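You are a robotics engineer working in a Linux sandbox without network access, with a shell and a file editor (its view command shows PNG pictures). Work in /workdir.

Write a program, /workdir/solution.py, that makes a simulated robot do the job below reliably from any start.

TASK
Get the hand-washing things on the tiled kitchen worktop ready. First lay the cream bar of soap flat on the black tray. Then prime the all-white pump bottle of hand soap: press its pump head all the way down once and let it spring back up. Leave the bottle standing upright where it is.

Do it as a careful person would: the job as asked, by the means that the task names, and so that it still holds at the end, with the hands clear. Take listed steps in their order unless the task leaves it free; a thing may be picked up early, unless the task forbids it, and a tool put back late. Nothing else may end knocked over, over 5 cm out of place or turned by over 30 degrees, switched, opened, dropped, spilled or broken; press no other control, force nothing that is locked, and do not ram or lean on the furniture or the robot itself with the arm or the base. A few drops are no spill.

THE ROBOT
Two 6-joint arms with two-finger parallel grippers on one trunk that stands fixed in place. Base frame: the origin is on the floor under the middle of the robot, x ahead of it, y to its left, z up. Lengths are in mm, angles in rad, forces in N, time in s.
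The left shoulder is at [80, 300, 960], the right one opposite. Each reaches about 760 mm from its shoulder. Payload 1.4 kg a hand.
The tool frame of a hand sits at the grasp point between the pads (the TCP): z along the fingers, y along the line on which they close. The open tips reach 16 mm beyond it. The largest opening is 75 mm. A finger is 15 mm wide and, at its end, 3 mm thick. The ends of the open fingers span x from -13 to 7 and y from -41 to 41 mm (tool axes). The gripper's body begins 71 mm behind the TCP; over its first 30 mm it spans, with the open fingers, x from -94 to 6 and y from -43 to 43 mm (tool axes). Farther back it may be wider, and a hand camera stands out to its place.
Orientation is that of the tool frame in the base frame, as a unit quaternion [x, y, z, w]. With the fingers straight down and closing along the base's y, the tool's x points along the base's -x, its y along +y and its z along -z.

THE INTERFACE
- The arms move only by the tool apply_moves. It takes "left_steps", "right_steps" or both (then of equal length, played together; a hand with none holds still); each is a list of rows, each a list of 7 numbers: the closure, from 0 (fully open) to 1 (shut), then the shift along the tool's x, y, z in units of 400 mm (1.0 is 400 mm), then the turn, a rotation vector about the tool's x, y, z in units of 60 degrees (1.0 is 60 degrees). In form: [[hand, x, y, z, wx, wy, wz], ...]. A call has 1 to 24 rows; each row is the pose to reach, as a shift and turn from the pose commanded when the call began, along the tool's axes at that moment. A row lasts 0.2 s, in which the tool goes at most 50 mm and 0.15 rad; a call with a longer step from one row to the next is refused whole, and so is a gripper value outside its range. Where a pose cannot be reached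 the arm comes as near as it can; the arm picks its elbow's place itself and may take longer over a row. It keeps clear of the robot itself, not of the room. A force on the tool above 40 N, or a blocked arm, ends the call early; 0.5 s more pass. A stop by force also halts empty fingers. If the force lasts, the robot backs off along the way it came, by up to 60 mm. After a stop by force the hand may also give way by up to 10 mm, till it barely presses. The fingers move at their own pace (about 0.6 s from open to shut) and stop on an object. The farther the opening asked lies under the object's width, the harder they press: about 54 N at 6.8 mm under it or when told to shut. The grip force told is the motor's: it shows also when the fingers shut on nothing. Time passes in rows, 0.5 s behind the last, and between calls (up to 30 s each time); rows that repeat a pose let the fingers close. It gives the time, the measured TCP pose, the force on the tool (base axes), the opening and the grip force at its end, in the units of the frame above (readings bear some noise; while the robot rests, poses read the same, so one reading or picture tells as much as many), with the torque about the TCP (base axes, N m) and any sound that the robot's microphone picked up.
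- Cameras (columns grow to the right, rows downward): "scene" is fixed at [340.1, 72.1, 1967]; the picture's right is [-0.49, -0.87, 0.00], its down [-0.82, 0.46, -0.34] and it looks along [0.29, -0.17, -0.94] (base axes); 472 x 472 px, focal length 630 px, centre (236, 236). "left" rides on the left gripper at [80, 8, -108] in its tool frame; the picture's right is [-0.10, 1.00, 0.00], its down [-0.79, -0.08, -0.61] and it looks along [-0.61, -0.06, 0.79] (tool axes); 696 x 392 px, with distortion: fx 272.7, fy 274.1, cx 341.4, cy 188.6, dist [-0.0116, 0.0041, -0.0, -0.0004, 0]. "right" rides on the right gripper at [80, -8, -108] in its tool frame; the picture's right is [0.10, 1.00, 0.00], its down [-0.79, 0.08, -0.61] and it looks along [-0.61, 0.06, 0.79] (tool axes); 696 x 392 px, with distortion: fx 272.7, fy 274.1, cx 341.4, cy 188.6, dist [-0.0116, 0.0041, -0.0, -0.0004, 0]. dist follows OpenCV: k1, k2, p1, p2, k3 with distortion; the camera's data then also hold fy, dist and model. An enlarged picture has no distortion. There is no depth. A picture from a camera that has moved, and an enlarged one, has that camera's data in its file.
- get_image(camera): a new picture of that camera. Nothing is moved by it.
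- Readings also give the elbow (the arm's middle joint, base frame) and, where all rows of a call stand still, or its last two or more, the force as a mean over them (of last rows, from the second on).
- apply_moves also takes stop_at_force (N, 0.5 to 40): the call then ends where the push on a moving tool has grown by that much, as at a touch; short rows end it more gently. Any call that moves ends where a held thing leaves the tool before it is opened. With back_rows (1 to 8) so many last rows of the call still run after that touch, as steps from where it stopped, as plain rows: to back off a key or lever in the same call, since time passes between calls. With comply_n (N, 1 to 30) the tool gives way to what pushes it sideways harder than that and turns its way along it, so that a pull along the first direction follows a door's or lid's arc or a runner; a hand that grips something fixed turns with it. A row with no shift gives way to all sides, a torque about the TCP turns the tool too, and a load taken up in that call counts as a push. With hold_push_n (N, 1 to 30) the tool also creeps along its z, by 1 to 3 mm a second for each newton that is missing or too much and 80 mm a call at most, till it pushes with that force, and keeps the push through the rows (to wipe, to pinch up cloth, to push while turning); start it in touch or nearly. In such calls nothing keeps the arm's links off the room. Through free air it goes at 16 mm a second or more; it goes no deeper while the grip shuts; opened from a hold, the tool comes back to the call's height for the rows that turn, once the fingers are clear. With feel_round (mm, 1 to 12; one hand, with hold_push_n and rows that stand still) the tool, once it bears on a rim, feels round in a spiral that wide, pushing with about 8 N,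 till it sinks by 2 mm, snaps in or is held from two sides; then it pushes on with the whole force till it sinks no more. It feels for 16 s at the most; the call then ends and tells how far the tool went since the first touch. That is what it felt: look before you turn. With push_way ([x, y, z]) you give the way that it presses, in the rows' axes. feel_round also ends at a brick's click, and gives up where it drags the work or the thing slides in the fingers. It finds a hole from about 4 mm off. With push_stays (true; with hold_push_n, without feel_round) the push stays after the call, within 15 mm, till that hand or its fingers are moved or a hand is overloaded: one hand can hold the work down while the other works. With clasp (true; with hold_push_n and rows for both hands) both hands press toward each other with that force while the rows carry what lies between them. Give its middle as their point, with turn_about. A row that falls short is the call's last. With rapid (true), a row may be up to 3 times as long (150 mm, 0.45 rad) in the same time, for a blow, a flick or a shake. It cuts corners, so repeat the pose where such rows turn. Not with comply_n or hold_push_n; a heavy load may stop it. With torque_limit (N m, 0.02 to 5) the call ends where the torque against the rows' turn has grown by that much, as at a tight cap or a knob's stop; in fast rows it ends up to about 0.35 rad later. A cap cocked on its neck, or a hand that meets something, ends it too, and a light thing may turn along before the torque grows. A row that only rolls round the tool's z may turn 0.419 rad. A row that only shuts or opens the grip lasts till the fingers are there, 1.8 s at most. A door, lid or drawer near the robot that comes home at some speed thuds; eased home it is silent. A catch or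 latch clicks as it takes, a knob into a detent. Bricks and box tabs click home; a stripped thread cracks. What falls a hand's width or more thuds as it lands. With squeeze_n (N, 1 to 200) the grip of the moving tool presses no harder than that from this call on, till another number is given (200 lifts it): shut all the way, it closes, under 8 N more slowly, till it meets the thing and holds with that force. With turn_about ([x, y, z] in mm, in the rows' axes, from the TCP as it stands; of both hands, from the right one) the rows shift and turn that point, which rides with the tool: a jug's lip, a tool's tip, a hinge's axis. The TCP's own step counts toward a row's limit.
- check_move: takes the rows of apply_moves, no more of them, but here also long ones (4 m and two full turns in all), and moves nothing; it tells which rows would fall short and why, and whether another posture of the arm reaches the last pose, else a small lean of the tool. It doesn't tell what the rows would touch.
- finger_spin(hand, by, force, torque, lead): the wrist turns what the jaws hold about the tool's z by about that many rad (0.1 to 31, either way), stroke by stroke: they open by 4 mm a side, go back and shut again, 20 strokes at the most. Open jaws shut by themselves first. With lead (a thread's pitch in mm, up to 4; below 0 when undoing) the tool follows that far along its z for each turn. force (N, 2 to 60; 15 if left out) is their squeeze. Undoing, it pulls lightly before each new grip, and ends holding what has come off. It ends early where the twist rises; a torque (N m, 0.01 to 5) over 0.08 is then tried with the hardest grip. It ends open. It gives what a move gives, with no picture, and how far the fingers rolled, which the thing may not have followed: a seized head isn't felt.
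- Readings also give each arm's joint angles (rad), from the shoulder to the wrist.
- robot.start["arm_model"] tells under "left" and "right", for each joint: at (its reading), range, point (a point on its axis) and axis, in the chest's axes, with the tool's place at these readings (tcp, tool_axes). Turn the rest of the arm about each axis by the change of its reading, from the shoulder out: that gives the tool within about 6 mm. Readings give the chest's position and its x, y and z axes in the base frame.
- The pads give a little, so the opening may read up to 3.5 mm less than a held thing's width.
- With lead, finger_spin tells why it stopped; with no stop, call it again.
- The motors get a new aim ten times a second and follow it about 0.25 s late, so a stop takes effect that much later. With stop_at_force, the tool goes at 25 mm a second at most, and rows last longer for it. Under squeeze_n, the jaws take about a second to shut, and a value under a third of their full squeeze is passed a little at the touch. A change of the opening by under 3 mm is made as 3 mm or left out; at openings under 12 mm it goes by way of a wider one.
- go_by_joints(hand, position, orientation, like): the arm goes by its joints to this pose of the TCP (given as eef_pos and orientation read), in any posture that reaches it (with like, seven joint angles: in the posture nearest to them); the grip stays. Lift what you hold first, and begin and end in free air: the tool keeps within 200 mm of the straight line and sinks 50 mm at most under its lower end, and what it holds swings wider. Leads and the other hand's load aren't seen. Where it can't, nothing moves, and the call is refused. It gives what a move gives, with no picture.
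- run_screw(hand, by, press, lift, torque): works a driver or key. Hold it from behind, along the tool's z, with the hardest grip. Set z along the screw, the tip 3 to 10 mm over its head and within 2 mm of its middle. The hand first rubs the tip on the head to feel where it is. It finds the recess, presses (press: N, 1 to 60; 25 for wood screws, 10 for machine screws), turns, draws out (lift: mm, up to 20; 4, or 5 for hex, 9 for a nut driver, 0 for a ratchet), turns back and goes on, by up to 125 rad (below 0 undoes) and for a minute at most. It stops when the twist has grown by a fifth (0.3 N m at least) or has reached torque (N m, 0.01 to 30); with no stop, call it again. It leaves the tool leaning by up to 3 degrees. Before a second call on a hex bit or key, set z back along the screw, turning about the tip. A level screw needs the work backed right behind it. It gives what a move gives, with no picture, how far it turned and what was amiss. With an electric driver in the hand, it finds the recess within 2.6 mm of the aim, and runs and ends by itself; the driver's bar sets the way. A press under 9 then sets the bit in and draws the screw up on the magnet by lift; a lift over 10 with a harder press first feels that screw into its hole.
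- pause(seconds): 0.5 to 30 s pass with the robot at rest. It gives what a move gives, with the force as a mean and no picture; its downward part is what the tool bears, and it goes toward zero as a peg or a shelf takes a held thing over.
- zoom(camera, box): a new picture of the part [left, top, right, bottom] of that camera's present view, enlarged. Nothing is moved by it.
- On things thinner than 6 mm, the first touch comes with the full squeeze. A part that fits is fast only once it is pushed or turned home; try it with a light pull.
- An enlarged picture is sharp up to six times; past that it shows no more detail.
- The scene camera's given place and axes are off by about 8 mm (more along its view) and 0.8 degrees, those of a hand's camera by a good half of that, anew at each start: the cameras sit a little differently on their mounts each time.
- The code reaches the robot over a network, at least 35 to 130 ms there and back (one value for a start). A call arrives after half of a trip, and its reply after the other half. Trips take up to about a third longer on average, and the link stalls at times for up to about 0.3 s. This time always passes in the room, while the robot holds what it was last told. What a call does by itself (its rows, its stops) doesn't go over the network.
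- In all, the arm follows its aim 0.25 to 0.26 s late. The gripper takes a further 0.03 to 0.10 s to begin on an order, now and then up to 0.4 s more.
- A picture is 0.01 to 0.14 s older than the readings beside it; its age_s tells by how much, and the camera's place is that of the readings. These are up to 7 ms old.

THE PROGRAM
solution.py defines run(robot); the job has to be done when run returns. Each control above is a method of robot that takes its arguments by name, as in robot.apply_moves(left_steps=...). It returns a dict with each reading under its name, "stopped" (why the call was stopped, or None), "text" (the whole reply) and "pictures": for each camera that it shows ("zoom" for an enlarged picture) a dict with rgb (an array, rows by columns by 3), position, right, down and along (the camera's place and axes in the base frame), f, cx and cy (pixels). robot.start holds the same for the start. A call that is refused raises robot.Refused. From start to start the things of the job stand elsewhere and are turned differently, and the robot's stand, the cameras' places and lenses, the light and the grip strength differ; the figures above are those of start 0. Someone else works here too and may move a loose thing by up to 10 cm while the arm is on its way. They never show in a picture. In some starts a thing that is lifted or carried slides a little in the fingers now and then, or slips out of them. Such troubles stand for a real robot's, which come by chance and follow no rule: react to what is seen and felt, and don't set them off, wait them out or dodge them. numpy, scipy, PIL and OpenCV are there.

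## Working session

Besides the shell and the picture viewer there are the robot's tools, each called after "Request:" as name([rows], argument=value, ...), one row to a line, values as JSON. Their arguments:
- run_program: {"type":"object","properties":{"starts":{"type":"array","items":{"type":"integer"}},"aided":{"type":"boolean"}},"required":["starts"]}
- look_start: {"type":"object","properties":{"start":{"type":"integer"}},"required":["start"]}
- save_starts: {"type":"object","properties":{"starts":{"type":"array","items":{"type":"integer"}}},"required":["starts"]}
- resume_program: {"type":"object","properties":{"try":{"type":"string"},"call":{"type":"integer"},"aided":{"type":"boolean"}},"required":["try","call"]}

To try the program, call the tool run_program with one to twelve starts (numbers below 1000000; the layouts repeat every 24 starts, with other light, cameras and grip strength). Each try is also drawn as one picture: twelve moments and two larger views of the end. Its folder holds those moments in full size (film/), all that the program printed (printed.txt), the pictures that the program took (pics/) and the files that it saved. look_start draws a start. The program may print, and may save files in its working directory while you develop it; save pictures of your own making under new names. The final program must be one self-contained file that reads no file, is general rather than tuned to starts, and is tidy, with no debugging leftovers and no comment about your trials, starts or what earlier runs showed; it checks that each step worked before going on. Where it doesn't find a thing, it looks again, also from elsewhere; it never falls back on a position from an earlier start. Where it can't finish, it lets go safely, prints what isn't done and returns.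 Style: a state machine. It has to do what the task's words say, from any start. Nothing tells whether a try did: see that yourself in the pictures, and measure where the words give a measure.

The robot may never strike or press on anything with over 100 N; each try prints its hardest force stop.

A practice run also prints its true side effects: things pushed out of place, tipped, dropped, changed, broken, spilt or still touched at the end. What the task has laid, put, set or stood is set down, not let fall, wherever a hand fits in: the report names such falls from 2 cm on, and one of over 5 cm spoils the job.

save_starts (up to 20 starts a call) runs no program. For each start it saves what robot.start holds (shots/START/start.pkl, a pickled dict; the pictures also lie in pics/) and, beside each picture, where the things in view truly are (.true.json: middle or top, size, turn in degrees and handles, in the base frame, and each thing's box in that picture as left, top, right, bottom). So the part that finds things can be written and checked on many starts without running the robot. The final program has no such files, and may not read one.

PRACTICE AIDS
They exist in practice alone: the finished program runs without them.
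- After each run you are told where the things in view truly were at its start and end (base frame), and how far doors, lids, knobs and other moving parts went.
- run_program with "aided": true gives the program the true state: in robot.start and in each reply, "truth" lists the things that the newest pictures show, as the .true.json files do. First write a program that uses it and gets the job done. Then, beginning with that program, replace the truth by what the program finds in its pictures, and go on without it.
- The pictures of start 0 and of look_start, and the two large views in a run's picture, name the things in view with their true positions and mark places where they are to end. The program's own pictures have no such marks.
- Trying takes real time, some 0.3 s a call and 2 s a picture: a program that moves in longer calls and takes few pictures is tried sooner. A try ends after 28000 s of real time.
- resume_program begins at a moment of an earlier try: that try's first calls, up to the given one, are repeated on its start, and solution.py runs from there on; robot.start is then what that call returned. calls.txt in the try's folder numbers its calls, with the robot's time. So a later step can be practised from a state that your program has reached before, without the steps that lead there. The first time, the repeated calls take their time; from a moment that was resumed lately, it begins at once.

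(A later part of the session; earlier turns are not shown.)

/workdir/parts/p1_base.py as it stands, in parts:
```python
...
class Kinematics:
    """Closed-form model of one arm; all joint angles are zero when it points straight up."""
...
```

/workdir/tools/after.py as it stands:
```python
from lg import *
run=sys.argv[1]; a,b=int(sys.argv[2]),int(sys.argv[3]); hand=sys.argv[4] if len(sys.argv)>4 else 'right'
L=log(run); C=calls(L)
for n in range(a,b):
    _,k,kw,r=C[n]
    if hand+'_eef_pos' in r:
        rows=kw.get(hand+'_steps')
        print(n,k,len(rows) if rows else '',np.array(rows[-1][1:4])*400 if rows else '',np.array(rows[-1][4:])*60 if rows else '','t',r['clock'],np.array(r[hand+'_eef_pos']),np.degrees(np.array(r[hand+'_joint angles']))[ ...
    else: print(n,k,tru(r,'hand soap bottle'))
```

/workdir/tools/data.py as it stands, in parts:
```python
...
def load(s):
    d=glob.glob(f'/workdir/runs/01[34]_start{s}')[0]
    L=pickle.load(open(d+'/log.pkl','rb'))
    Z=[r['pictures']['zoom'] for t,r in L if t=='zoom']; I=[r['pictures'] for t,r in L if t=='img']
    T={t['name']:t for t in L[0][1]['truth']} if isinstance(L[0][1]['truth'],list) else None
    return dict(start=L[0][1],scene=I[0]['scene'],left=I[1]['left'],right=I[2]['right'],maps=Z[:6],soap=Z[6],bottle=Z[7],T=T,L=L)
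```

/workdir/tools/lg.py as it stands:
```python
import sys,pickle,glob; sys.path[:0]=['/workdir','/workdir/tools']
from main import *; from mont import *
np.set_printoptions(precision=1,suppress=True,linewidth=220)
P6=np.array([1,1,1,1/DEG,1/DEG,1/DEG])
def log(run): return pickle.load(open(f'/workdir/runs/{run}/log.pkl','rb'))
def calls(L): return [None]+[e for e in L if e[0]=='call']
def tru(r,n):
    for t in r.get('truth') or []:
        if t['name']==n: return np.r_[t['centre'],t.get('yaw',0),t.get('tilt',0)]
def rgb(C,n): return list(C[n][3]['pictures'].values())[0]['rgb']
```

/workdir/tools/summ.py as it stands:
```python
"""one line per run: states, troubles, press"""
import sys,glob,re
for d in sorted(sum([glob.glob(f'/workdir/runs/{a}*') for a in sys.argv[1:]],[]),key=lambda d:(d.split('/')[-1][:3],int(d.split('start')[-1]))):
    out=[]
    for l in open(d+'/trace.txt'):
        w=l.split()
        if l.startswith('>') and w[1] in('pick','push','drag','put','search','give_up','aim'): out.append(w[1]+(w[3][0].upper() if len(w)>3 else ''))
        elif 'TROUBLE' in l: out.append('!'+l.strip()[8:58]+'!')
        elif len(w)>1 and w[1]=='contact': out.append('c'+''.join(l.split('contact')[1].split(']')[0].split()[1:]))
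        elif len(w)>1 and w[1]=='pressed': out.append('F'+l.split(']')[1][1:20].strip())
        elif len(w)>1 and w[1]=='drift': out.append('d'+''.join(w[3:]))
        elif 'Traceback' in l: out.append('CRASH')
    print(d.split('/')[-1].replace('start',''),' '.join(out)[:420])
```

Request:
run_program(starts=[0,1,2,3,4,5,6,7], aided=true)

```text
start 0: the program ran to its end; ended at 173 s after 122 calls; force stops 0; side effects: none; picture: runs/037_start0/film.png
truly, at the start (base frame, mm): bar of soap middle [654.0, 75.0, 892.0], turned -56.0 degrees; tea tray top [729.0, -204.0, 885.0], turned 86.0 degrees; hand soap pump middle [732.0, -162.0, 1050.0], slid to -0.0 (shut 0.0, open 13.0); left burner knob middle [507.0, -430.0, 780.0], turned to -0.0 degrees (shut 0.0, open 150.0); rear burner knob middle [507.0, -430.0, 700.0], turned to 0.0 degrees (shut 0.0, open 150.0); lacquer tray middle [729.0, -204.0, 889.0], turned 86.0 degrees; hand soap bottle middle [732.0, -154.0, 957.0], turned -3.0 degrees; chopstick drawer middle [702.0, -61.0, 767.0], slid to 0.0 (shut 0.0, open 400.0); right sink cupboard door middle [523.0, 448.0, 505.0], turned to 0.0 degrees (shut 0.0, open 100.0); fish grill drawer middle [602.0, -655.0, 704.0], slid to 0.0 (shut 0.0, open 320.0)
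truly, at the end (base frame, mm): bar of soap middle [697.0, -282.0, 897.0], turned 2.0 degrees; tea tray top [729.0, -204.0, 885.0], turned 86.0 degrees; hand soap pump middle [732.0, -162.0, 1050.0], slid to -0.0 (shut 0.0, open 13.0); left burner knob middle [507.0, -430.0, 780.0], turned to -0.0 degrees (shut 0.0, open 150.0); rear burner knob middle [507.0, -430.0, 700.0], turned to 0.0 degrees (shut 0.0, open 150.0); lacquer tray middle [729.0, -204.0, 889.0], turned 86.0 degrees; hand soap bottle middle [733.0, -154.0, 957.0], turned -4.0 degrees
truly, parts that move: hand soap pump slides from 0 (shut) to 13 (open) mm: -0 at the start, -0 to 1.8 on the way, -0 at the end; left burner knob turns from 0 (shut) to 150 (open) degrees: -0 at the start, -0 to -0 on the way, -0 at the end; rear burner knob turns from 0 (shut) to 150 (open) degrees: 0 at the start, 0 to 0 on the way, 0 at the end; chopstick drawer slides from 0 (shut) to 400 (open) mm: 0 at the start, 0 to 0 on the way, 0 at the end; right sink cupboard door turns from 0 (shut) to 100 (open) degrees: 0 at the start, 0 to 0 on the way, 0 at the end; fish grill drawer slides from 0 (shut) to 320 (open) mm: 0 at the start, 0 to 0 on the way, 0 at the end

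start 1: the program ran to its end; ended at 175 s after 126 calls; force stops 1, the hardest at 40 N; side effects: none; picture: runs/037_start1/film.png
truly, at the start (base frame, mm): bar of soap middle [548.0, 132.0, 893.0], turned -11.0 degrees; tea tray top [726.0, -115.0, 885.0], turned -106.0 degrees; hand soap pump middle [715.0, -155.0, 1050.0], slid to -0.0 (shut 0.0, open 13.0); left burner knob middle [507.0, -430.0, 780.0], turned to -0.0 degrees (shut 0.0, open 150.0); rear burner knob middle [507.0, -430.0, 700.0], turned to -0.0 degrees (shut 0.0, open 150.0); hand soap bottle middle [712.0, -163.0, 957.0], turned 164.0 degrees; lacquer tray middle [726.0, -115.0, 889.0], turned -106.0 degrees; chopstick drawer middle [702.0, -61.0, 767.0], slid to 0.0 (shut 0.0, open 400.0); right sink cupboard door middle [523.0, 448.0, 505.0], turned to 0.0 degrees (shut 0.0, open 100.0); fish grill drawer middle [602.0, -655.0, 704.0], slid to 0.0 (shut 0.0, open 320.0)
truly, at the end (base frame, mm): bar of soap middle [715.0, -42.0, 897.0], turned 13.0 degrees; tea tray top [726.0, -115.0, 885.0], turned -106.0 degrees; hand soap pump middle [715.0, -155.0, 1050.0], slid to -0.0 (shut 0.0, open 13.0); left burner knob middle [507.0, -430.0, 780.0], turned to -0.0 degrees (shut 0.0, open 150.0); rear burner knob middle [507.0, -430.0, 700.0], turned to -0.0 degrees (shut 0.0, open 150.0); hand soap bottle middle [712.0, -163.0, 957.0], turned 164.0 degrees; lacquer tray middle [726.0, -115.0, 889.0], turned -106.0 degrees
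truly, parts that move: hand soap pump slides from 0 (shut) to 13 (open) mm: -0 at the start, -0 to 1.1 on the way, -0 at the end; left burner knob turns from 0 (shut) to 150 (open) degrees: -0 at the start, -0 to -0 on the way, -0 at the end; rear burner knob turns from 0 (shut) to 150 (open) degrees: -0 at the start, -0 to -0 on the way, -0 at the end; chopstick drawer slides from 0 (shut) to 400 (open) mm: 0 at the start, 0 to 0 on the way, 0 at the end; right sink cupboard door turns from 0 (shut) to 100 (open) degrees: 0 at the start, 0 to 0 on the way, 0 at the end; fish grill drawer slides from 0 (shut) to 320 (open) mm: 0 at the start, 0 to 0 on the way, 0 at the end
carry: the left arm stopped in row 12 (left hand): the held thing left the tool; the commanded pose is now the measured one
put: the right arm stopped in row 4 (right hand): the force on the tool passed its limit at 40 N (the readings are from after the stop); the commanded pose is now the measured one

start 2: the program ran to its end; ended at 168 s after 115 calls; force stops 0; side effects: none; picture: runs/037_start2/film.png
truly, at the start (base frame, mm): bar of soap middle [627.0, 86.0, 892.0], turned -134.0 degrees; tea tray top [636.0, -260.0, 886.0], turned -77.0 degrees; hand soap pump middle [646.0, -301.0, 1051.0], slid to -0.0 (shut 0.0, open 13.0); left burner knob middle [507.0, -430.0, 780.0], turned to -0.0 degrees (shut 0.0, open 150.0); lacquer tray middle [636.0, -260.0, 890.0], turned -77.0 degrees; rear burner knob middle [507.0, -430.0, 700.0], turned to 0.0 degrees (shut 0.0, open 150.0); hand soap bottle middle [647.0, -309.0, 957.0], turned -167.0 degrees; chopstick drawer middle [702.0, -61.0, 767.0], slid to 0.0 (shut 0.0, open 400.0); right sink cupboard door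 middle [523.0, 448.0, 505.0], turned to 0.0 degrees (shut 0.0, open 100.0); fish grill drawer middle [602.0, -655.0, 704.0], slid to 0.0 (shut 0.0, open 320.0)
truly, at the end (base frame, mm): bar of soap middle [657.0, -154.0, 897.0], turned -167.0 degrees; tea tray top [636.0, -260.0, 886.0], turned -77.0 degrees; hand soap pump middle [646.0, -301.0, 1051.0], slid to -0.0 (shut 0.0, open 13.0); left burner knob middle [507.0, -430.0, 780.0], turned to -0.0 degrees (shut 0.0, open 150.0); hand soap bottle middle [648.0, -309.0, 957.0], turned -167.0 degrees; lacquer tray middle [636.0, -260.0, 890.0], turned -77.0 degrees; rear burner knob middle [507.0, -430.0, 700.0], turned to 0.0 degrees (shut 0.0, open 150.0)
truly, parts that move: hand soap pump slides from 0 (shut) to 13 (open) mm: -0 at the start, -0 to 1.2 on the way, -0 at the end; left burner knob turns from 0 (shut) to 150 (open) degrees: -0 at the start, -0 to -0 on the way, -0 at the end; rear burner knob turns from 0 (shut) to 150 (open) degrees: 0 at the start, 0 to 0 on the way, 0 at the end; chopstick drawer slides from 0 (shut) to 400 (open) mm: 0 at the start, 0 to 0 on the way, 0 at the end; right sink cupboard door turns from 0 (shut) to 100 (open) degrees: 0 at the start, 0 to 0 on the way, 0 at the end; fish grill drawer slides from 0 (shut) to 320 (open) mm: 0 at the start, 0 to 0 on the way, 0 at the end

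start 3: the program ran to its end; ended at 167 s after 116 calls; force stops 0; side effects: none; picture: runs/037_start3/film.png
truly, at the start (base frame, mm): bar of soap middle [633.0, 73.0, 892.0], turned 159.0 degrees; tea tray top [655.0, -214.0, 885.0], turned -99.0 degrees; hand soap pump middle [648.0, -255.0, 1050.0], slid to -0.0 (shut 0.0, open 13.0); left burner knob middle [507.0, -430.0, 780.0], turned to 0.0 degrees (shut 0.0, open 150.0); rear burner knob middle [507.0, -430.0, 700.0], turned to -0.0 degrees (shut 0.0, open 150.0); hand soap bottle middle [647.0, -263.0, 957.0], turned 171.0 degrees; lacquer tray middle [655.0, -214.0, 889.0], turned -99.0 degrees; chopstick drawer middle [702.0, -61.0, 767.0], slid to 0.0 (shut 0.0, open 400.0); right sink cupboard door middle [523.0, 448.0, 505.0], turned to 0.0 degrees (shut 0.0, open 100.0); fish grill drawer middle [602.0, -655.0, 704.0], slid to 0.0 (shut 0.0, open 320.0)
truly, at the end (base frame, mm): bar of soap middle [650.0, -113.0, 897.0], turned -173.0 degrees; tea tray top [655.0, -214.0, 885.0], turned -99.0 degrees; hand soap pump middle [649.0, -256.0, 1050.0], slid to -0.0 (shut 0.0, open 13.0); left burner knob middle [507.0, -430.0, 780.0], turned to 0.0 degrees (shut 0.0, open 150.0); hand soap bottle middle [647.0, -264.0, 957.0], turned 171.0 degrees; lacquer tray middle [655.0, -214.0, 889.0], turned -99.0 degrees; rear burner knob middle [507.0, -430.0, 700.0], turned to -0.0 degrees (shut 0.0, open 150.0)
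truly, parts that move: hand soap pump slides from 0 (shut) to 13 (open) mm: -0 at the start, -0 to 1.4 on the way, -0 at the end; left burner knob turns from 0 (shut) to 150 (open) degrees: 0 at the start, 0 to 0 on the way, 0 at the end; rear burner knob turns from 0 (shut) to 150 (open) degrees: -0 at the start, -0 to -0 on the way, -0 at the end; chopstick drawer slides from 0 (shut) to 400 (open) mm: 0 at the start, 0 to 0 on the way, 0 at the end; right sink cupboard door turns from 0 (shut) to 100 (open) degrees: 0 at the start, 0 to 0 on the way, 0 at the end; fish grill drawer slides from 0 (shut) to 320 (open) mm: 0 at the start, 0 to 0 on the way, 0 at the end

start 4: the program ran to its end; ended at 137 s after 99 calls; force stops 0; side effects: none; picture: runs/037_start4/film.png
truly, at the start (base frame, mm): bar of soap middle [648.0, 49.0, 892.0], turned 23.0 degrees; tea tray top [637.0, -198.0, 886.0], turned -61.0 degrees; hand soap pump middle [658.0, -234.0, 1051.0], slid to -0.0 (shut 0.0, open 13.0); left burner knob middle [507.0, -430.0, 780.0], turned to -0.0 degrees (shut 0.0, open 150.0); rear burner knob middle [507.0, -430.0, 700.0], turned to -0.0 degrees (shut 0.0, open 150.0); lacquer tray middle [637.0, -198.0, 890.0], turned -61.0 degrees; hand soap bottle middle [662.0, -242.0, 957.0], turned -150.0 degrees; chopstick drawer middle [702.0, -61.0, 767.0], slid to 0.0 (shut 0.0, open 400.0); right sink cupboard door middle [523.0, 448.0, 505.0], turned to 0.0 degrees (shut 0.0, open 100.0); fish grill drawer middle [602.0, -655.0, 704.0], slid to 0.0 (shut 0.0, open 320.0)
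truly, at the end (base frame, mm): bar of soap middle [573.0, -158.0, 898.0], turned -42.0 degrees; tea tray top [637.0, -198.0, 886.0], turned -60.0 degrees; hand soap pump middle [658.0, -234.0, 1051.0], slid to -0.0 (shut 0.0, open 13.0); left burner knob middle [507.0, -430.0, 780.0], turned to -0.0 degrees (shut 0.0, open 150.0); hand soap bottle middle [662.0, -242.0, 957.0], turned -150.0 degrees; lacquer tray middle [637.0, -198.0, 890.0], turned -60.0 degrees; rear burner knob middle [507.0, -430.0, 700.0], turned to -0.0 degrees (shut 0.0, open 150.0)
truly, parts that move: hand soap pump slides from 0 (shut) to 13 (open) mm: -0 at the start, -0 to 1.4 on the way, -0 at the end; left burner knob turns from 0 (shut) to 150 (open) degrees: -0 at the start, -0 to -0 on the way, -0 at the end; rear burner knob turns from 0 (shut) to 150 (open) degrees: -0 at the start, -0 to -0 on the way, -0 at the end; chopstick drawer slides from 0 (shut) to 400 (open) mm: 0 at the start, 0 to 0 on the way, 0 at the end; right sink cupboard door turns from 0 (shut) to 100 (open) degrees: 0 at the start, 0 to 0 on the way, 0 at the end; fish grill drawer slides from 0 (shut) to 320 (open) mm: 0 at the start, 0 to 0 on the way, 0 at the end

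start 5: the program ran to its end; ended at 132 s after 100 calls; force stops 0; side effects: none; picture: runs/037_start5/film.png
truly, at the start (base frame, mm): bar of soap middle [551.0, 111.0, 893.0], turned 147.0 degrees; tea tray top [652.0, -134.0, 886.0], turned 30.0 degrees; hand soap pump middle [689.0, -113.0, 1051.0], slid to -0.0 (shut 0.0, open 13.0); left burner knob middle [507.0, -430.0, 780.0], turned to 0.0 degrees (shut 0.0, open 150.0); rear burner knob middle [507.0, -430.0, 700.0], turned to -0.0 degrees (shut 0.0, open 150.0); lacquer tray middle [652.0, -134.0, 890.0], turned 30.0 degrees; hand soap bottle middle [695.0, -109.0, 957.0], turned -60.0 degrees; chopstick drawer middle [702.0, -61.0, 767.0], slid to 0.0 (shut 0.0, open 400.0); right sink cupboard door middle [523.0, 448.0, 505.0], turned to 0.0 degrees (shut 0.0, open 100.0); fish grill drawer middle [602.0, -655.0, 704.0], slid to 0.0 (shut 0.0, open 320.0)
truly, at the end (base frame, mm): bar of soap middle [550.0, -155.0, 898.0], turned 128.0 degrees; tea tray top [652.0, -134.0, 886.0], turned 30.0 degrees; hand soap pump middle [688.0, -114.0, 1051.0], slid to -0.0 (shut 0.0, open 13.0); left burner knob middle [507.0, -430.0, 780.0], turned to 0.0 degrees (shut 0.0, open 150.0); rear burner knob middle [507.0, -430.0, 700.0], turned to -0.0 degrees (shut 0.0, open 150.0); lacquer tray middle [652.0, -134.0, 890.0], turned 30.0 degrees; hand soap bottle middle [695.0, -110.0, 957.0], turned -59.0 degrees
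truly, parts that move: hand soap pump slides from 0 (shut) to 13 (open) mm: -0 at the start, -0 to 1.5 on the way, -0 at the end; left burner knob turns from 0 (shut) to 150 (open) degrees: 0 at the start, 0 to 0 on the way, 0 at the end; rear burner knob turns from 0 (shut) to 150 (open) degrees: -0 at the start, -0 to -0 on the way, -0 at the end; chopstick drawer slides from 0 (shut) to 400 (open) mm: 0 at the start, 0 to 0 on the way, 0 at the end; right sink cupboard door turns from 0 (shut) to 100 (open) degrees: 0 at the start, 0 to 0 on the way, 0 at the end; fish grill drawer slides from 0 (shut) to 320 (open) mm: 0 at the start, 0 to 0 on the way, 0 at the end

start 6: the program ran to its end; ended at 322 s after 256 calls; force stops 0; side effects: hand soap tipped; hand soap was pushed out of place; picture: runs/037_start6/film.png
truly, at the start (base frame, mm): bar of soap middle [663.0, 4.0, 892.0], turned -63.0 degrees; tea tray top [630.0, -183.0, 886.0], turned 175.0 degrees; hand soap pump middle [589.0, -179.0, 1051.0], slid to -0.0 (shut 0.0, open 13.0); left burner knob middle [507.0, -430.0, 780.0], turned to 0.0 degrees (shut 0.0, open 150.0); hand soap bottle middle [580.0, -178.0, 958.0], turned 85.0 degrees; rear burner knob middle [507.0, -430.0, 700.0], turned to -0.0 degrees (shut 0.0, open 150.0); lacquer tray middle [630.0, -183.0, 890.0], turned 175.0 degrees; chopstick drawer middle [702.0, -61.0, 767.0], slid to 0.0 (shut 0.0, open 400.0); right sink cupboard door middle [523.0, 448.0, 505.0], turned to 0.0 degrees (shut 0.0, open 100.0); fish grill drawer middle [602.0, -655.0, 704.0], slid to 0.0 (shut 0.0, open 320.0)
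truly, at the end (base frame, mm): bar of soap middle [546.0, -218.0, 898.0], turned -13.0 degrees; tea tray top [630.0, -183.0, 886.0], turned 175.0 degrees; hand soap pump middle [606.0, -425.0, 898.0], slid to -0.0 (shut 0.0, open 13.0); hand soap bottle middle [599.0, -333.0, 915.0], turned -94.0 degrees; left burner knob middle [507.0, -430.0, 780.0], turned to 0.0 degrees (shut 0.0, open 150.0); lacquer tray middle [630.0, -183.0, 890.0], turned 175.0 degrees; rear burner knob middle [507.0, -430.0, 700.0], turned to -0.0 degrees (shut 0.0, open 150.0)
truly, parts that move: hand soap pump slides from 0 (shut) to 13 (open) mm: -0 at the start, -0 to -0 on the way, -0 at the end; left burner knob turns from 0 (shut) to 150 (open) degrees: 0 at the start, 0 to 0 on the way, 0 at the end; rear burner knob turns from 0 (shut) to 150 (open) degrees: -0 at the start, -0 to -0 on the way, -0 at the end; chopstick drawer slides from 0 (shut) to 400 (open) mm: 0 at the start, 0 to 0 on the way, 0 at the end; right sink cupboard door turns from 0 (shut) to 100 (open) degrees: 0 at the start, 0 to 0 on the way, 0 at the end; fish grill drawer slides from 0 (shut) to 320 (open) mm: 0 at the start, 0 to 0 on the way, 0 at the end
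pick: the right hand does not hold the soap
put: the tray or the bottle has been moved
put: no upright bottle is in sight
carry: no upright bottle is in sight
carry: no upright bottle is in sight
carry: no upright bottle is in sight
carry: no upright bottle is in sight
carry: no upright bottle is in sight
carry: no upright bottle is in sight
carry: no upright bottle is in sight
carry: no upright bottle is in sight
carry: no upright bottle is in sight
carry: no upright bottle is in sight
Not done: the soap is not known to lie flat on the tray.
Not done: the pump is not known to be primed.

start 7: the program ran to its end; ended at 152 s after 113 calls; force stops 0; side effects: none; picture: runs/037_start7/film.png
truly, at the start (base frame, mm): bar of soap middle [662.0, 118.0, 892.0], turned -5.0 degrees; tea tray top [701.0, -107.0, 885.0], turned -91.0 degrees; hand soap pump middle [700.0, -149.0, 1050.0], slid to -0.0 (shut 0.0, open 13.0); left burner knob middle [507.0, -430.0, 780.0], turned to 0.0 degrees (shut 0.0, open 150.0); rear burner knob middle [507.0, -430.0, 700.0], turned to -0.0 degrees (shut 0.0, open 150.0); hand soap bottle middle [700.0, -157.0, 957.0], turned 179.0 degrees; lacquer tray middle [701.0, -107.0, 889.0], turned -91.0 degrees; chopstick drawer middle [702.0, -61.0, 767.0], slid to 0.0 (shut 0.0, open 400.0); right sink cupboard door middle [523.0, 448.0, 505.0], turned to 0.0 degrees (shut 0.0, open 100.0); fish grill drawer middle [602.0, -655.0, 704.0], slid to 0.0 (shut 0.0, open 320.0)
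truly, at the end (base frame, mm): bar of soap middle [670.0, -43.0, 897.0], turned 23.0 degrees; tea tray top [701.0, -107.0, 885.0], turned -91.0 degrees; hand soap pump middle [700.0, -149.0, 1050.0], slid to -0.0 (shut 0.0, open 13.0); left burner knob middle [507.0, -430.0, 780.0], turned to 0.0 degrees (shut 0.0, open 150.0); rear burner knob middle [507.0, -430.0, 700.0], turned to -0.0 degrees (shut 0.0, open 150.0); hand soap bottle middle [700.0, -157.0, 957.0], turned 179.0 degrees; lacquer tray middle [701.0, -107.0, 889.0], turned -91.0 degrees
truly, parts that move: hand soap pump slides from 0 (shut) to 13 (open) mm: -0 at the start, -0 to 1.8 on the way, -0 at the end; left burner knob turns from 0 (shut) to 150 (open) degrees: 0 at the start, 0 to 0 on the way, 0 at the end; rear burner knob turns from 0 (shut) to 150 (open) degrees: -0 at the start, -0 to -0 on the way, -0 at the end; chopstick drawer slides from 0 (shut) to 400 (open) mm: 0 at the start, 0 to 0 on the way, 0 at the end; right sink cupboard door turns from 0 (shut) to 100 (open) degrees: 0 at the start, 0 to 0 on the way, 0 at the end; fish grill drawer slides from 0 (shut) to 320 (open) mm: 0 at the start, 0 to 0 on the way, 0 at the end
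```

```bash
cd /workdir && python3 tools/summ.py 037; echo; sed -n '/> choose/,$p' runs/037_start6/trace.txt | head -64 | cut -c1-180
```

```text
037_0 pickL putL pickR putR aim c-0.3,-13.1 F19.81 None d-0.3,-1.1]
037_1 pickL !the left arm stopped in row 12 (left hand): the he! pickR putR !the right arm stopped in row 4 (right hand): the f! putR aim c-0.2,-19.5 F24.71 None d-0.0,0.5]
037_2 pushL pickR putR aim c-2.3,-13.7 F25.0 None d-0.1,0.2]
037_3 pickL putL pickR putR aim c-1.7,-15.6 F24.64 None d0.3,-0.5]
037_4 pickL putL aim c-1.3,-14.5 F24.36 None d-0.6,-1.5]
037_5 pickL putL aim c2.1,-7.6 F23.39 stopped in ro d-0.6,0.6]
037_6 pushL pickL putL pickR !the right hand does not hold the soap! pickR putR !the tray or the bottle has been moved! putR !no upright bottle is in sight! !no upright bottle is in sight! !no upright bottle is in sight! !no upright bottle is in sight! !no upright bottle is in sight! !no upright bottle is in sight! !no upright bottle is in sight! !no upright bottle is in sight! !no upright bottle is in sight! !no upright b
037_7 pickL putL pickR putR aim c1.7,-13.3 F23.75 None d0.2,-0.1]

> choose 48  
> push 48 left  [[728.2  18.1 889.  -26.   62.  -65. ]
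 [623.9  -9.9 889.  -26.   62.  -65. ]]
   grip 49 left 1 0.0
   settle 50 [0.2 0.8 0. ] -> [0.2 0.8 0.  0.3 0.  0.3] 0
    51 watch [ 0.5 -1.1  0.2] 0.6 1.0
    51       [-0.1 -0.  90. ] 0.86 0.67
   look 52 left True pose [725.8  20.7 919.2 -26.   62.1 -65. ] moved [-2.6  1.9  0.2 -0.2  0.1 -0.3] 1.6s
    53 soap [-0.5  1.2 -0.3] 0.56 0.62
   settle 56 [ 0.8 -0.   2.5] -> [ 1.2 -0.2  0.8  0.5  0.3  0.2] 2
> survey 61  
    65 found [615.4 -32.5 141.1] 0.53 1.0
   soap [615.4 -32.5 141.1] tray [ 646.  -185.6  174.9] bottle [ 598.  -185.    87.7] | true [600. -26. 892. -39.   0.] [ 630. -183.  890.  175.    0.] [ 580. -178.  958.   85.    
> choose 65  
> pick 65 left Hold(tilt=0.8028514559173916, along=-8, cost=2, height=5.0) [[609.2 -27.4 885.  -38.9  46.    0. ]]
   grip 66 left 0 74.7
    68 watch [ 0.6 -1.1  0.2] 0.61 0.95
    68       [-0.2  0.4 -1.2] 0.86 0.67
   settle 69 [ 1.1  0.9 -0.9] -> [ 1.1  0.9 -0.9  0.4 -0.1  0.2] 0
    70 watch [ 0.5 -1.1  0.3] 0.6 0.93
    70       [-0.1  0.2 -0. ] 0.86 0.67
   look 71 left True pose [582.4  -4.5 919.5 -38.2  45.9   0.4] moved [ 0.1 -0.5  0.6  0.3 -0.   0.2] 1.8s
    72 soap [-2.8 -1.   5.9] 0.59 0.29
   settle 78 [-1.1  1.6 -1.9] -> [-0.3 -0.3 -2.2 -0.1 -0.2 -0.1] 5
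   grip 79 left 1 47.4
> carry 79 left 
    81 watch [ 0.6 -1.1  0.2] 0.61 0.9
    81       [-0.2  0.4 -0.7] 0.86 0.67
    83 watch [ 0.6 -1.1  0.2] 0.61 0.9
    83       [-0.1  0.2 90.1] 0.86 0.67
   look 85 left True pose [591.6 -28.8 918.6  -2.1  45.8  -0.4] moved [-0.7  0.6  0.1 -0.2 -0.1 -0.1] 1.5s
> put 85 left  [[592.  -29.8 885.   -1.4  46.    0. ]]
   settle 86 [0.6 0.2 1.2] -> [ 0.6  0.2  1.2 -0.5 -0.  -0.3] 0
    87 watch [ 0.4 -1.4  0.4] 0.63 0.79
    87       [-0.5  0.6 90.1] 0.74 0.67
    88 put [ 5.  -2.7 -0.1 -0.8  1.5 -1.2]
   grip 89 left 0.21 59.4
> survey 92  
    96 found [607.5 -30.6   0.7] 0.38 1.0
   soap [607.5 -30.6   0.7] tray [ 646.1 -185.5  174.8] bottle [ 597.6 -184.4   87.8] | true [592. -27. 892.   0.   0.] [ 630. -183.  890.  175.    0.] [ 580. -178.  958.   85.    
> choose 96  
> pick 96 right Hold(tilt=0.8028514559173916, along=-8, cost=2, height=5.0) [[599.5 -30.7 885.    0.7  46.    0. ]]
   grip 97 right 0 75.0
    99 watch [ 0.5 -1.1  0.2] 0.59 1.0
    99       [ 0.1 -0.1 -0.1] 0.86 0.67
    101 watch [ 0.5 -1.2  0.2] 0.59 1.0
    101       [ 0.2 -0.7 -1.1] 0.85 0.67
    103 watch [ 0.4 -1.1  0.2] 0.62 0.89
    103       [ 0.1 -0.3 -1.6] 0.87 0.67
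   settle 104 [ 0.3  0.6 -1.3] -> [ 0.3  0.6 -1.3 -0.3  0.4  0. ] 0
    105 watch [ 0.5 -1.3  0.4] 0.64 0.79
    105       [ 0.3 -0.6 89.9] 0.85 0.64
   look 106 right True pose [563.6 -31.5 918.3   0.4  46.3  -0.2] moved [-0.2 -1.  -0.1  0.1 -0.1 -0.2] 1.7s
    107 soap [ 1.1  5.1 -1.5] -0.51 0.54
   settle 108 [ 0.7 -0.6 -0.6] -> [ 0.7 -0.6 -0.6 -0.1  0.3  0.3] 0
   grip 109 right 1 0.0
  TROUBLE the right hand does not hold the soap
> recover 109 right 
> survey 113  
    117 found [687.1 -40.7   4.2] 0.32 1.0
   soap [687.1 -40.7   4.2] tray [ 646.  -185.6  174.8] bottle [ 597.9 -184.8   87.6] | true [670. -35. 892.   1.   0.] [ 630. -183.  890.  175.    0.] [ 580. -178.  958.   85.    
> choose 117  
> pick 117 right Hold(tilt=0.8028514559173916, along=-8, cost=2, height=5.0) [[679.1 -41.3 888.   16.2  46.    0. ]]
   grip 118 right 0 74.7
```

View /workdir/runs/037_start6/film.png

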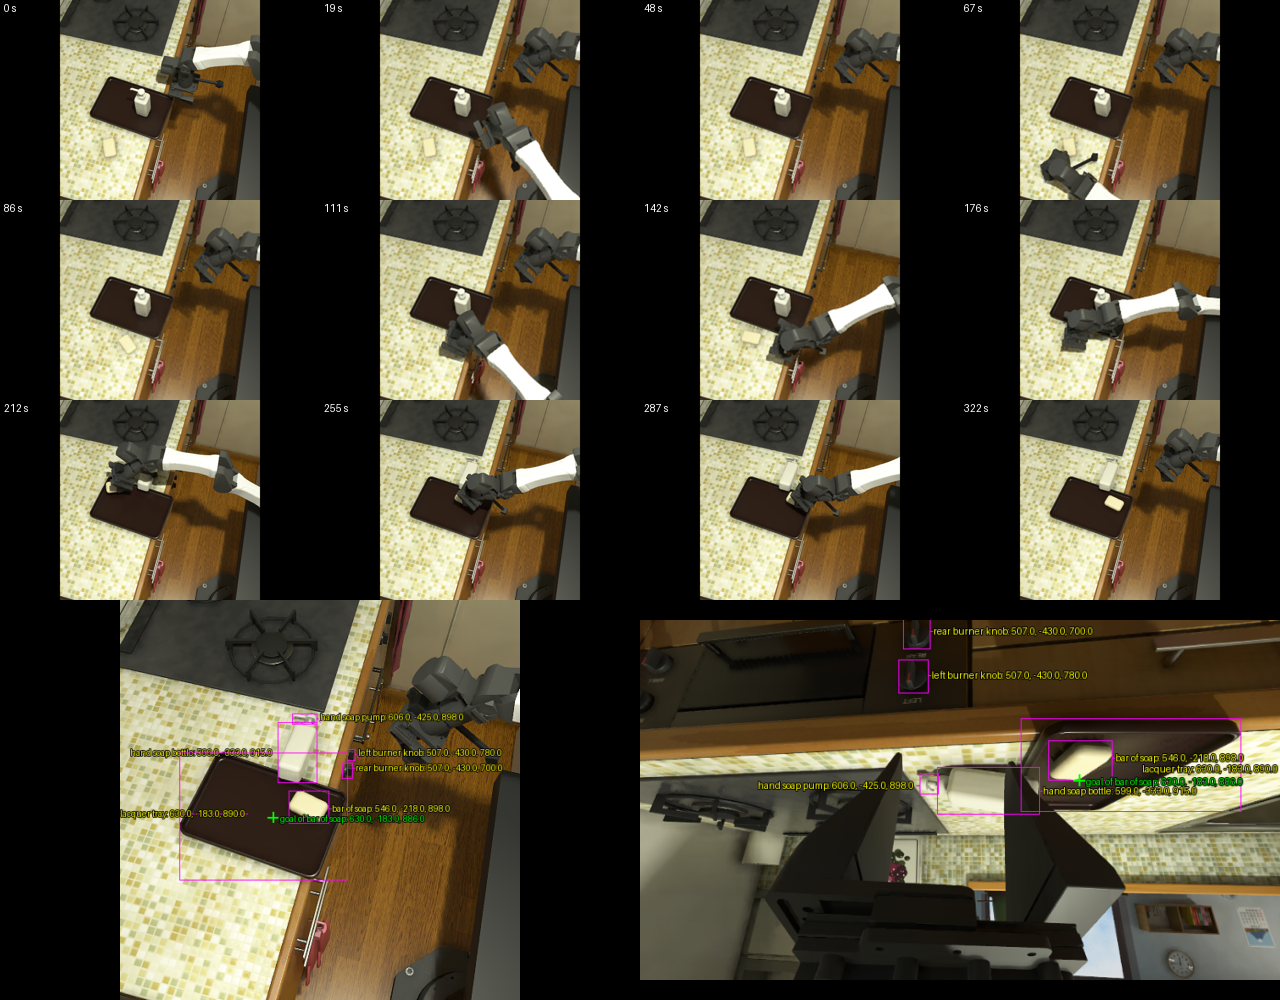

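```bash
cd /workdir && sed -n '/> pick 117/,$p' runs/037_start6/trace.txt | grep -v "watch" | head -22 | cut -c1-150; echo; sed -n '/> put .* right/,/> survey/p' runs/037_start1/trace.txt | grep -v "watch\|^    [0-9]*      "| cut -c1-170; grep -h " soap \[" runs/03[67]*/trace.txt | grep -v tray | awk '{print $(NF-1)"/"$NF}' | tr '\n' ' '
```

```text
> pick 117 right Hold(tilt=0.8028514559173916, along=-8, cost=2, height=5.0) [[679.1 -41.3 888.   16.2  46.    0. ]]
   grip 118 right 0 74.7
    120       [-0.1  0.2 -1.3] 0.86 0.67
    122       [-0.   0.1 88.6] 0.85 0.67
    124       [-0.1  0.2 90.1] 0.85 0.67
    126       [-1.   1.3  2.7] 0.73 0.24
   settle 127 [-0.   1.3 -0.3] -> [-0.   1.3 -0.3  0.   0.2 -0. ] 0
    128       [-0.7  1.1 -0.1] 0.83 0.31
   look 129 right True pose [643.4 -50.3 922.8  16.3  46.1  -0.1] moved [-1.1 -0.3  0.3  0.  -0.1 -0.1] 1.6s
    130 soap [ 0.2 -1.1  2.8] 0.19 0.54
   settle 131 [0.9 0.8 0.4] -> [ 0.9  0.8  0.4 -0.2  0.2  0.1] 0
   grip 132 right 1 47.4
> carry 132 right 
    134       [-0.8  1.   0.1] 0.89 0.21
    136       [-0.8  0.8 86.1] 0.88 0.19
    138       [17.2 -2.3 -2.3] 0.36 0.07
    140       [-6. -6.  0.] -0.0 0.0
   look 143 right True pose [ 719.6 -234.3  921.5   25.3   45.9    0.7] moved [-1.7  3.1  0.3  0.  -0.2  0.3] 1.3s
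> put 143 right  [[ 721.7 -238.8  890.    25.5   46.     0. ]]
   settle 149 [ 1.5  2.5 18.3] -> [ 4.  -3.4 11.7 -1.7  1.3 -2.1] 5
    150       [-14.2 -10.5  92.6] 0.13 0.67
  TROUBLE the tray or the bottle has been moved

> put 76 right  [[679.8 -30.5 890.   23.5  48.    0. ]]
   STOP 77 stopped in row 4 (right hand): the force on the tool passed its limit at 40 N (the readings are from after the
  TROUBLE the right arm stopped in row 4 (right hand): the force on the tool passed its limit at 40 N (the readings are from after the stop); the commanded pose is now th
> recover 77 right 
> carry 80 right 
   look 86 right True pose [682.4 -32.5 928.8  13.5  53.6   0.2] moved [4.4 2.1 3.3 0.2 0.8 0.3] 1.6s
> put 86 right  [[677.4 -33.8 890.   13.1  52.    0. ]]
   settle 92 [ 1.1 -0.  11.2] -> [ 0.8  0.8 -0.9 -0.   0.2  0.2] 5
    94 put [10.5  4.1 -0.   0.4  3.4  0.4]
   grip 95 right 0.21 59.4
> survey 98  
0.4/0.6 0.3/0.52 0.32/0.47 0.35/1.0 0.32/0.81 0.25/0.64 -0.03/0.5 0.44/0.5 0.62/0.67 -0.02/0.55 0.38/0.62 0.27/0.49 0.36/0.48 0.3/1.0 0.31/0.79 0.19/0.65 -0.14/0.49 0.39/0.49 0.51/0.44 -0.31/0.5 0.56/0.62 0.59/0.29 -0.51/0.54 0.19/0.54 0.04/0.57 0.19/0.55 
```

```bash
cd /workdir && cat tools/plantest.py
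```

```text
import sys,time,pickle; sys.path[:0]=['/workdir','/workdir/tools']
from main import *; from data import *; from mont import *
np.set_printoptions(precision=0,suppress=True,linewidth=200)
LAY=pickle.load(open('/workdir/tools/layouts.pkl','rb'))
class Rb: pass
D=np.array([1,1,1/DEG]); P6=np.array([1,1,1,1/DEG,1/DEG,1/DEG])
def setup(s):
    d=load(s); r=Rb(); r.start=d['start']; arms=[Arm(r,h) for h in('left','right')]
    tiles=Tiles([View(m) for m in d['maps']]); v=View(d['scene']); tray=fit_tray(v,tray_places(v)[0][1])[0]
    e=np.r_[tray[:2]-LAY[s]['tray'][:2],0]
    class T:
        def room(self,p): return tiles.room(p[...,:2]+e[:2])
    return arms,T(),Layout(LAY[s]['tray'],LAY[s]['bottle'],LAY[s]['soap'])
if __name__=='__main__':
  for s in map(int,sys.argv[1:]) if sys.argv[1:] else range(24):
    arms,tiles,L=setup(s); t=time.time(); out=f'{s}: '
    for it in range(9):
        try: H=Handiness(arms,L,tiles)
        except Trouble as e: out+=str(e); break
        if it==0: out+='placers '+''.join(a.hand[0] for a in H.placers)+' room %.0f '%H.room(L.soap)
        G=[(c,a,h,p) for a in arms for h in HOLDS for p,c in [plan_grasp(a,L,h)] if p is not None]
        F=sorted([(c+c2,c,a.hand,h,pp,pl) for c,a,h,p in G if a in H.placers for pp,pl,c2 in [plan_put_on_tray(a,L,h)] if pp is not None],key=lambda x:x[0])
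        if F:
            c,c1,hand,h,pp,pl=F[0]; out+=f'| {hand[0]} tray {c1:.1f}+{c-c1:.1f} t{h.tilt/DEG:.0f}->{pp[4]/DEG:.0f} z{pp[2]:.0f}'; break
        if G:
            c,a,h,p=min(G,key=lambda x:x[0]); pp,pl,c2=plan_put_on_tiles(a,L,h,H)
            if pp is not None: out+=f'| {a.hand[0]} relay {c:.1f}+{c2:.1f} {pl*D}'; L.soap=pl; continue
        f,l,c,a=min([(*plan_push(a,L,H),a) for a in arms],key=lambda x:x[2])
        if f is None: out+='| no push'; break
        n=np.linalg.norm((l-f)[:2]); w=(l-f)[None,:2]/n; ce,ra=footprint(f[None]); h0=H(L.soap,arms)
        L.soap=slide(L.soap,ce,ra,w,0.4,int(round(n/PUSH_STEP)))[0,-1]
        out+=f'| {a.hand[0]} push t{f[4]/DEG:.0f} {n:.0f}mm {h0:.0f}->{H(L.soap,arms):.0f} '
    print(out,'%.1fs'%(time.time()-t))
  print(H.reach)
```

```bash
cd /workdir/tools && python3 after.py 037_start1 70 96 right | grep -v "zoom\|get_image" | cut -c1-175; cat > t1.py <<'E'
from lg import *
X=[]
for d in glob.glob('/workdir/runs/03[3-7]*/log.pkl'):
    for e in pickle.load(open(d,'rb')):
        if e[0]=='call' and e[1]=='apply_moves':
            for h in('left','right'):
                if h+'_steps' in e[2]: X.append((e[3][h+'_joint angles'][3]-Kinematics.STRAIGHT,np.linalg.norm(e[3][h+'_force'])))
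X=np.array(X)
for a in np.arange(0.15,0.8,0.05):
    m=(X[:,0]>a)&(X[:,0]<=a+0.05)
    if m.any(): print('%.2f'%a,m.sum(),np.percentile(X[m,1],[50,90,100]))
E
python3 t1.py
```

```text
71 apply_moves 10 [-44.9 -68.8  52. ] [-6.1 -0.3 -7.1] t 90.8 [601.3  34.  967.1] [ 34.2  48.9  52.4  25.8 104.1  16.7] [-7.5 -4.4 -2. ]  [ 712. -163.  957.  164.    0.]
73 apply_moves 17 [-27.2 -76.9  35.9] [-5.   1.3 -6.8] t 95.0 [665.2 -28.9 961.6] [24.  59.7 33.4 33.4 90.6  4.2] [-2.7 -1.1 -1.4]  [ 712. -163.  957.  164.    0.]
75 apply_moves 10 [ -1.6 -17.8   4.2] [-1.1  0.  -1.4] t 97.8 [672.6 -45.7 948.3] [21.9 63.  29.  36.3 87.9  1.5] [-26.5 -10.3  -8.7]  [ 712. -163.  957.  164.    0.]
77 apply_moves 8 [ 3.7 -7.2 13.7] [ 0.5 -1.3  0.3] t 99.6 [666.9 -47.4 933. ] [21.9 64.4 27.9 38.7 87.6  1.4] [-2.9 -1.1 -1.5] stopped in row 4 (right hand): the force [ 712. 
78 apply_moves 8 [-25.2  -1.5 -28.5] [ 0.3 -2.4 -0.2] t 101.8 [660.3 -52.3 961.8] [21.8 59.8 30.9 39.4 88.   1.2] [9.  3.3 1.3]  [ 712. -163.  957.  164.    0.]
79 apply_moves 24 [ 26.8  11.2 -39.1] [-1.3  0.3  0.1] t 107.2 [615.2 -64.6 965.8] [22.2 41.6 62.9 25.5 87.6  1.5] [13.1  5.4  1.3]  [ 712. -163.  957.  164.    0.]
80 apply_moves 3 [11.5  1.1 -9.1] [-0.2  0.4  0. ] t 108.3 [600.7 -69.3 963.8] [22.2 38.  69.2 23.4 87.4  1.5] [ 7.   3.  -0.3]  [ 712. -163.  957.  164.    0.]
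81 apply_moves 5 [14.  -2.8 13.8] [0.3 0.2 0.1] t 109.9 [602.6 -68.7 951.4] [22.3 38.1 72.1 19.6 87.4  1.5] [ 5.2  0.5 -0.2]  [ 712. -163.  957.  164.    0.]
83 apply_moves 3 [-2.8 -0.1  1.7] [ 0.5 -0.4  0.2] t 111.4 [604.5 -68.2 955.5] [22.3 38.1 71.6 19.6 87.7  1.8] [-4.7 -3.1 -2.2]  [ 712. -163.  957.  164.    0.]
85 apply_moves 17 [-54.2  -7.5  60.7] [ 7.7 -7.3  7.2] t 115.7 [683.4 -43.6 962.9] [23.5 58.3 38.7 25.6 96.9  9.1] [-13.1  -6.2  -3.4]  [ 712. -163.  957.  164.    0.]
87 apply_moves 8 [-0.9  0.5 -6.8] [-0.2 -1.   0.1] t 118.4 [677.6 -44.5 949.8] [23.7 56.5 44.4 22.6 97.3  9.4] [-2.9 -1.5 -4.3]  [ 712. -163.  957.  164.    0.]
88 apply_moves 4 [ 9.5 -0.7  5.7] [-0.   1.1 -0.1] t 119.8 [677.5 -43.9 946.8] [23.7 56.6 44.8 22.1 97.3  9.4] [ 1.7 -0.6 -0.9]  [ 712. -163.  957.  164.    0.]
89 apply_moves 3 [ 7.1 -0.5  4. ] [-0.   1.  -0.1] t 120.9 [677.5 -44.  947.3] [23.7 57.  43.8 23.1 97.3  9.4] [-10.3  -4.4  -3.7]  [ 712. -163.  957.  164.    0.]
90 apply_moves 3 [ 7.2 -0.5  4.3] [-0.1  0.7 -0. ] t 122.1 [677.4 -43.8 941.1] [23.6 57.4 44.  22.9 96.8  9.4] [-10.4  -4.3  -1.3]  [ 712. -163.  957.  164.    0.]
91 apply_moves 3 [ 2.2 -0.2  1.3] [ 0.3  0.2 -0. ] t 123.2 [678.  -43.7 941.5] [23.6 57.6 43.7 23.  96.8  9.4] [-0.1  1.   1.9]  [ 712. -163.  957.  164.    0.]
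92 apply_moves 3 [ 2.5 -0.3  0.8] [ 0.3  0.2 -0. ] t 124.4 [677.6 -43.  938. ] [23.7 57.8 44.  22.6 97.1  9.6] [1.2 1.3 0.6]  [ 712. -163.  957.  164.    0.]
94 apply_moves 10 [13.3  0.3  8.5] [-0.5 -1.2 -0.4] t 127.3 [684.6 -39.3 922.5] [23.8 57.5 50.3 13.6 97.1  9.2] [6.2 1.5 0.7]  [ 712. -163.  957.  164.    0.]
95 apply_moves 5 [0. 0. 0.] [0. 0. 0.] t 129.0 [683.5 -40.1 921.2] [23.8 57.4 50.3 13.9 97.1  9.2] [8.  3.  1.7]  [ 712. -163.  957.  164.    0.]
0.20 2 [5.8 7.8 8.2]
0.25 18 [ 6.9 11.2 29.7]
0.30 11 [ 6.2 10.6 10.6]
0.35 21 [ 6.1  9.9 10.2]
0.40 37 [ 6.4 12.8 15.3]
0.45 44 [ 4.6  8.7 11.2]
0.50 62 [ 5.3 11.3 16.1]
0.55 53 [ 6.2  9.9 14.4]
0.60 83 [ 6.4 10.  14.5]
0.65 84 [ 6.1  9.1 11.8]
0.70 67 [ 6.  10.7 14.3]
0.75 62 [ 7.1 10.5 21.8]
```

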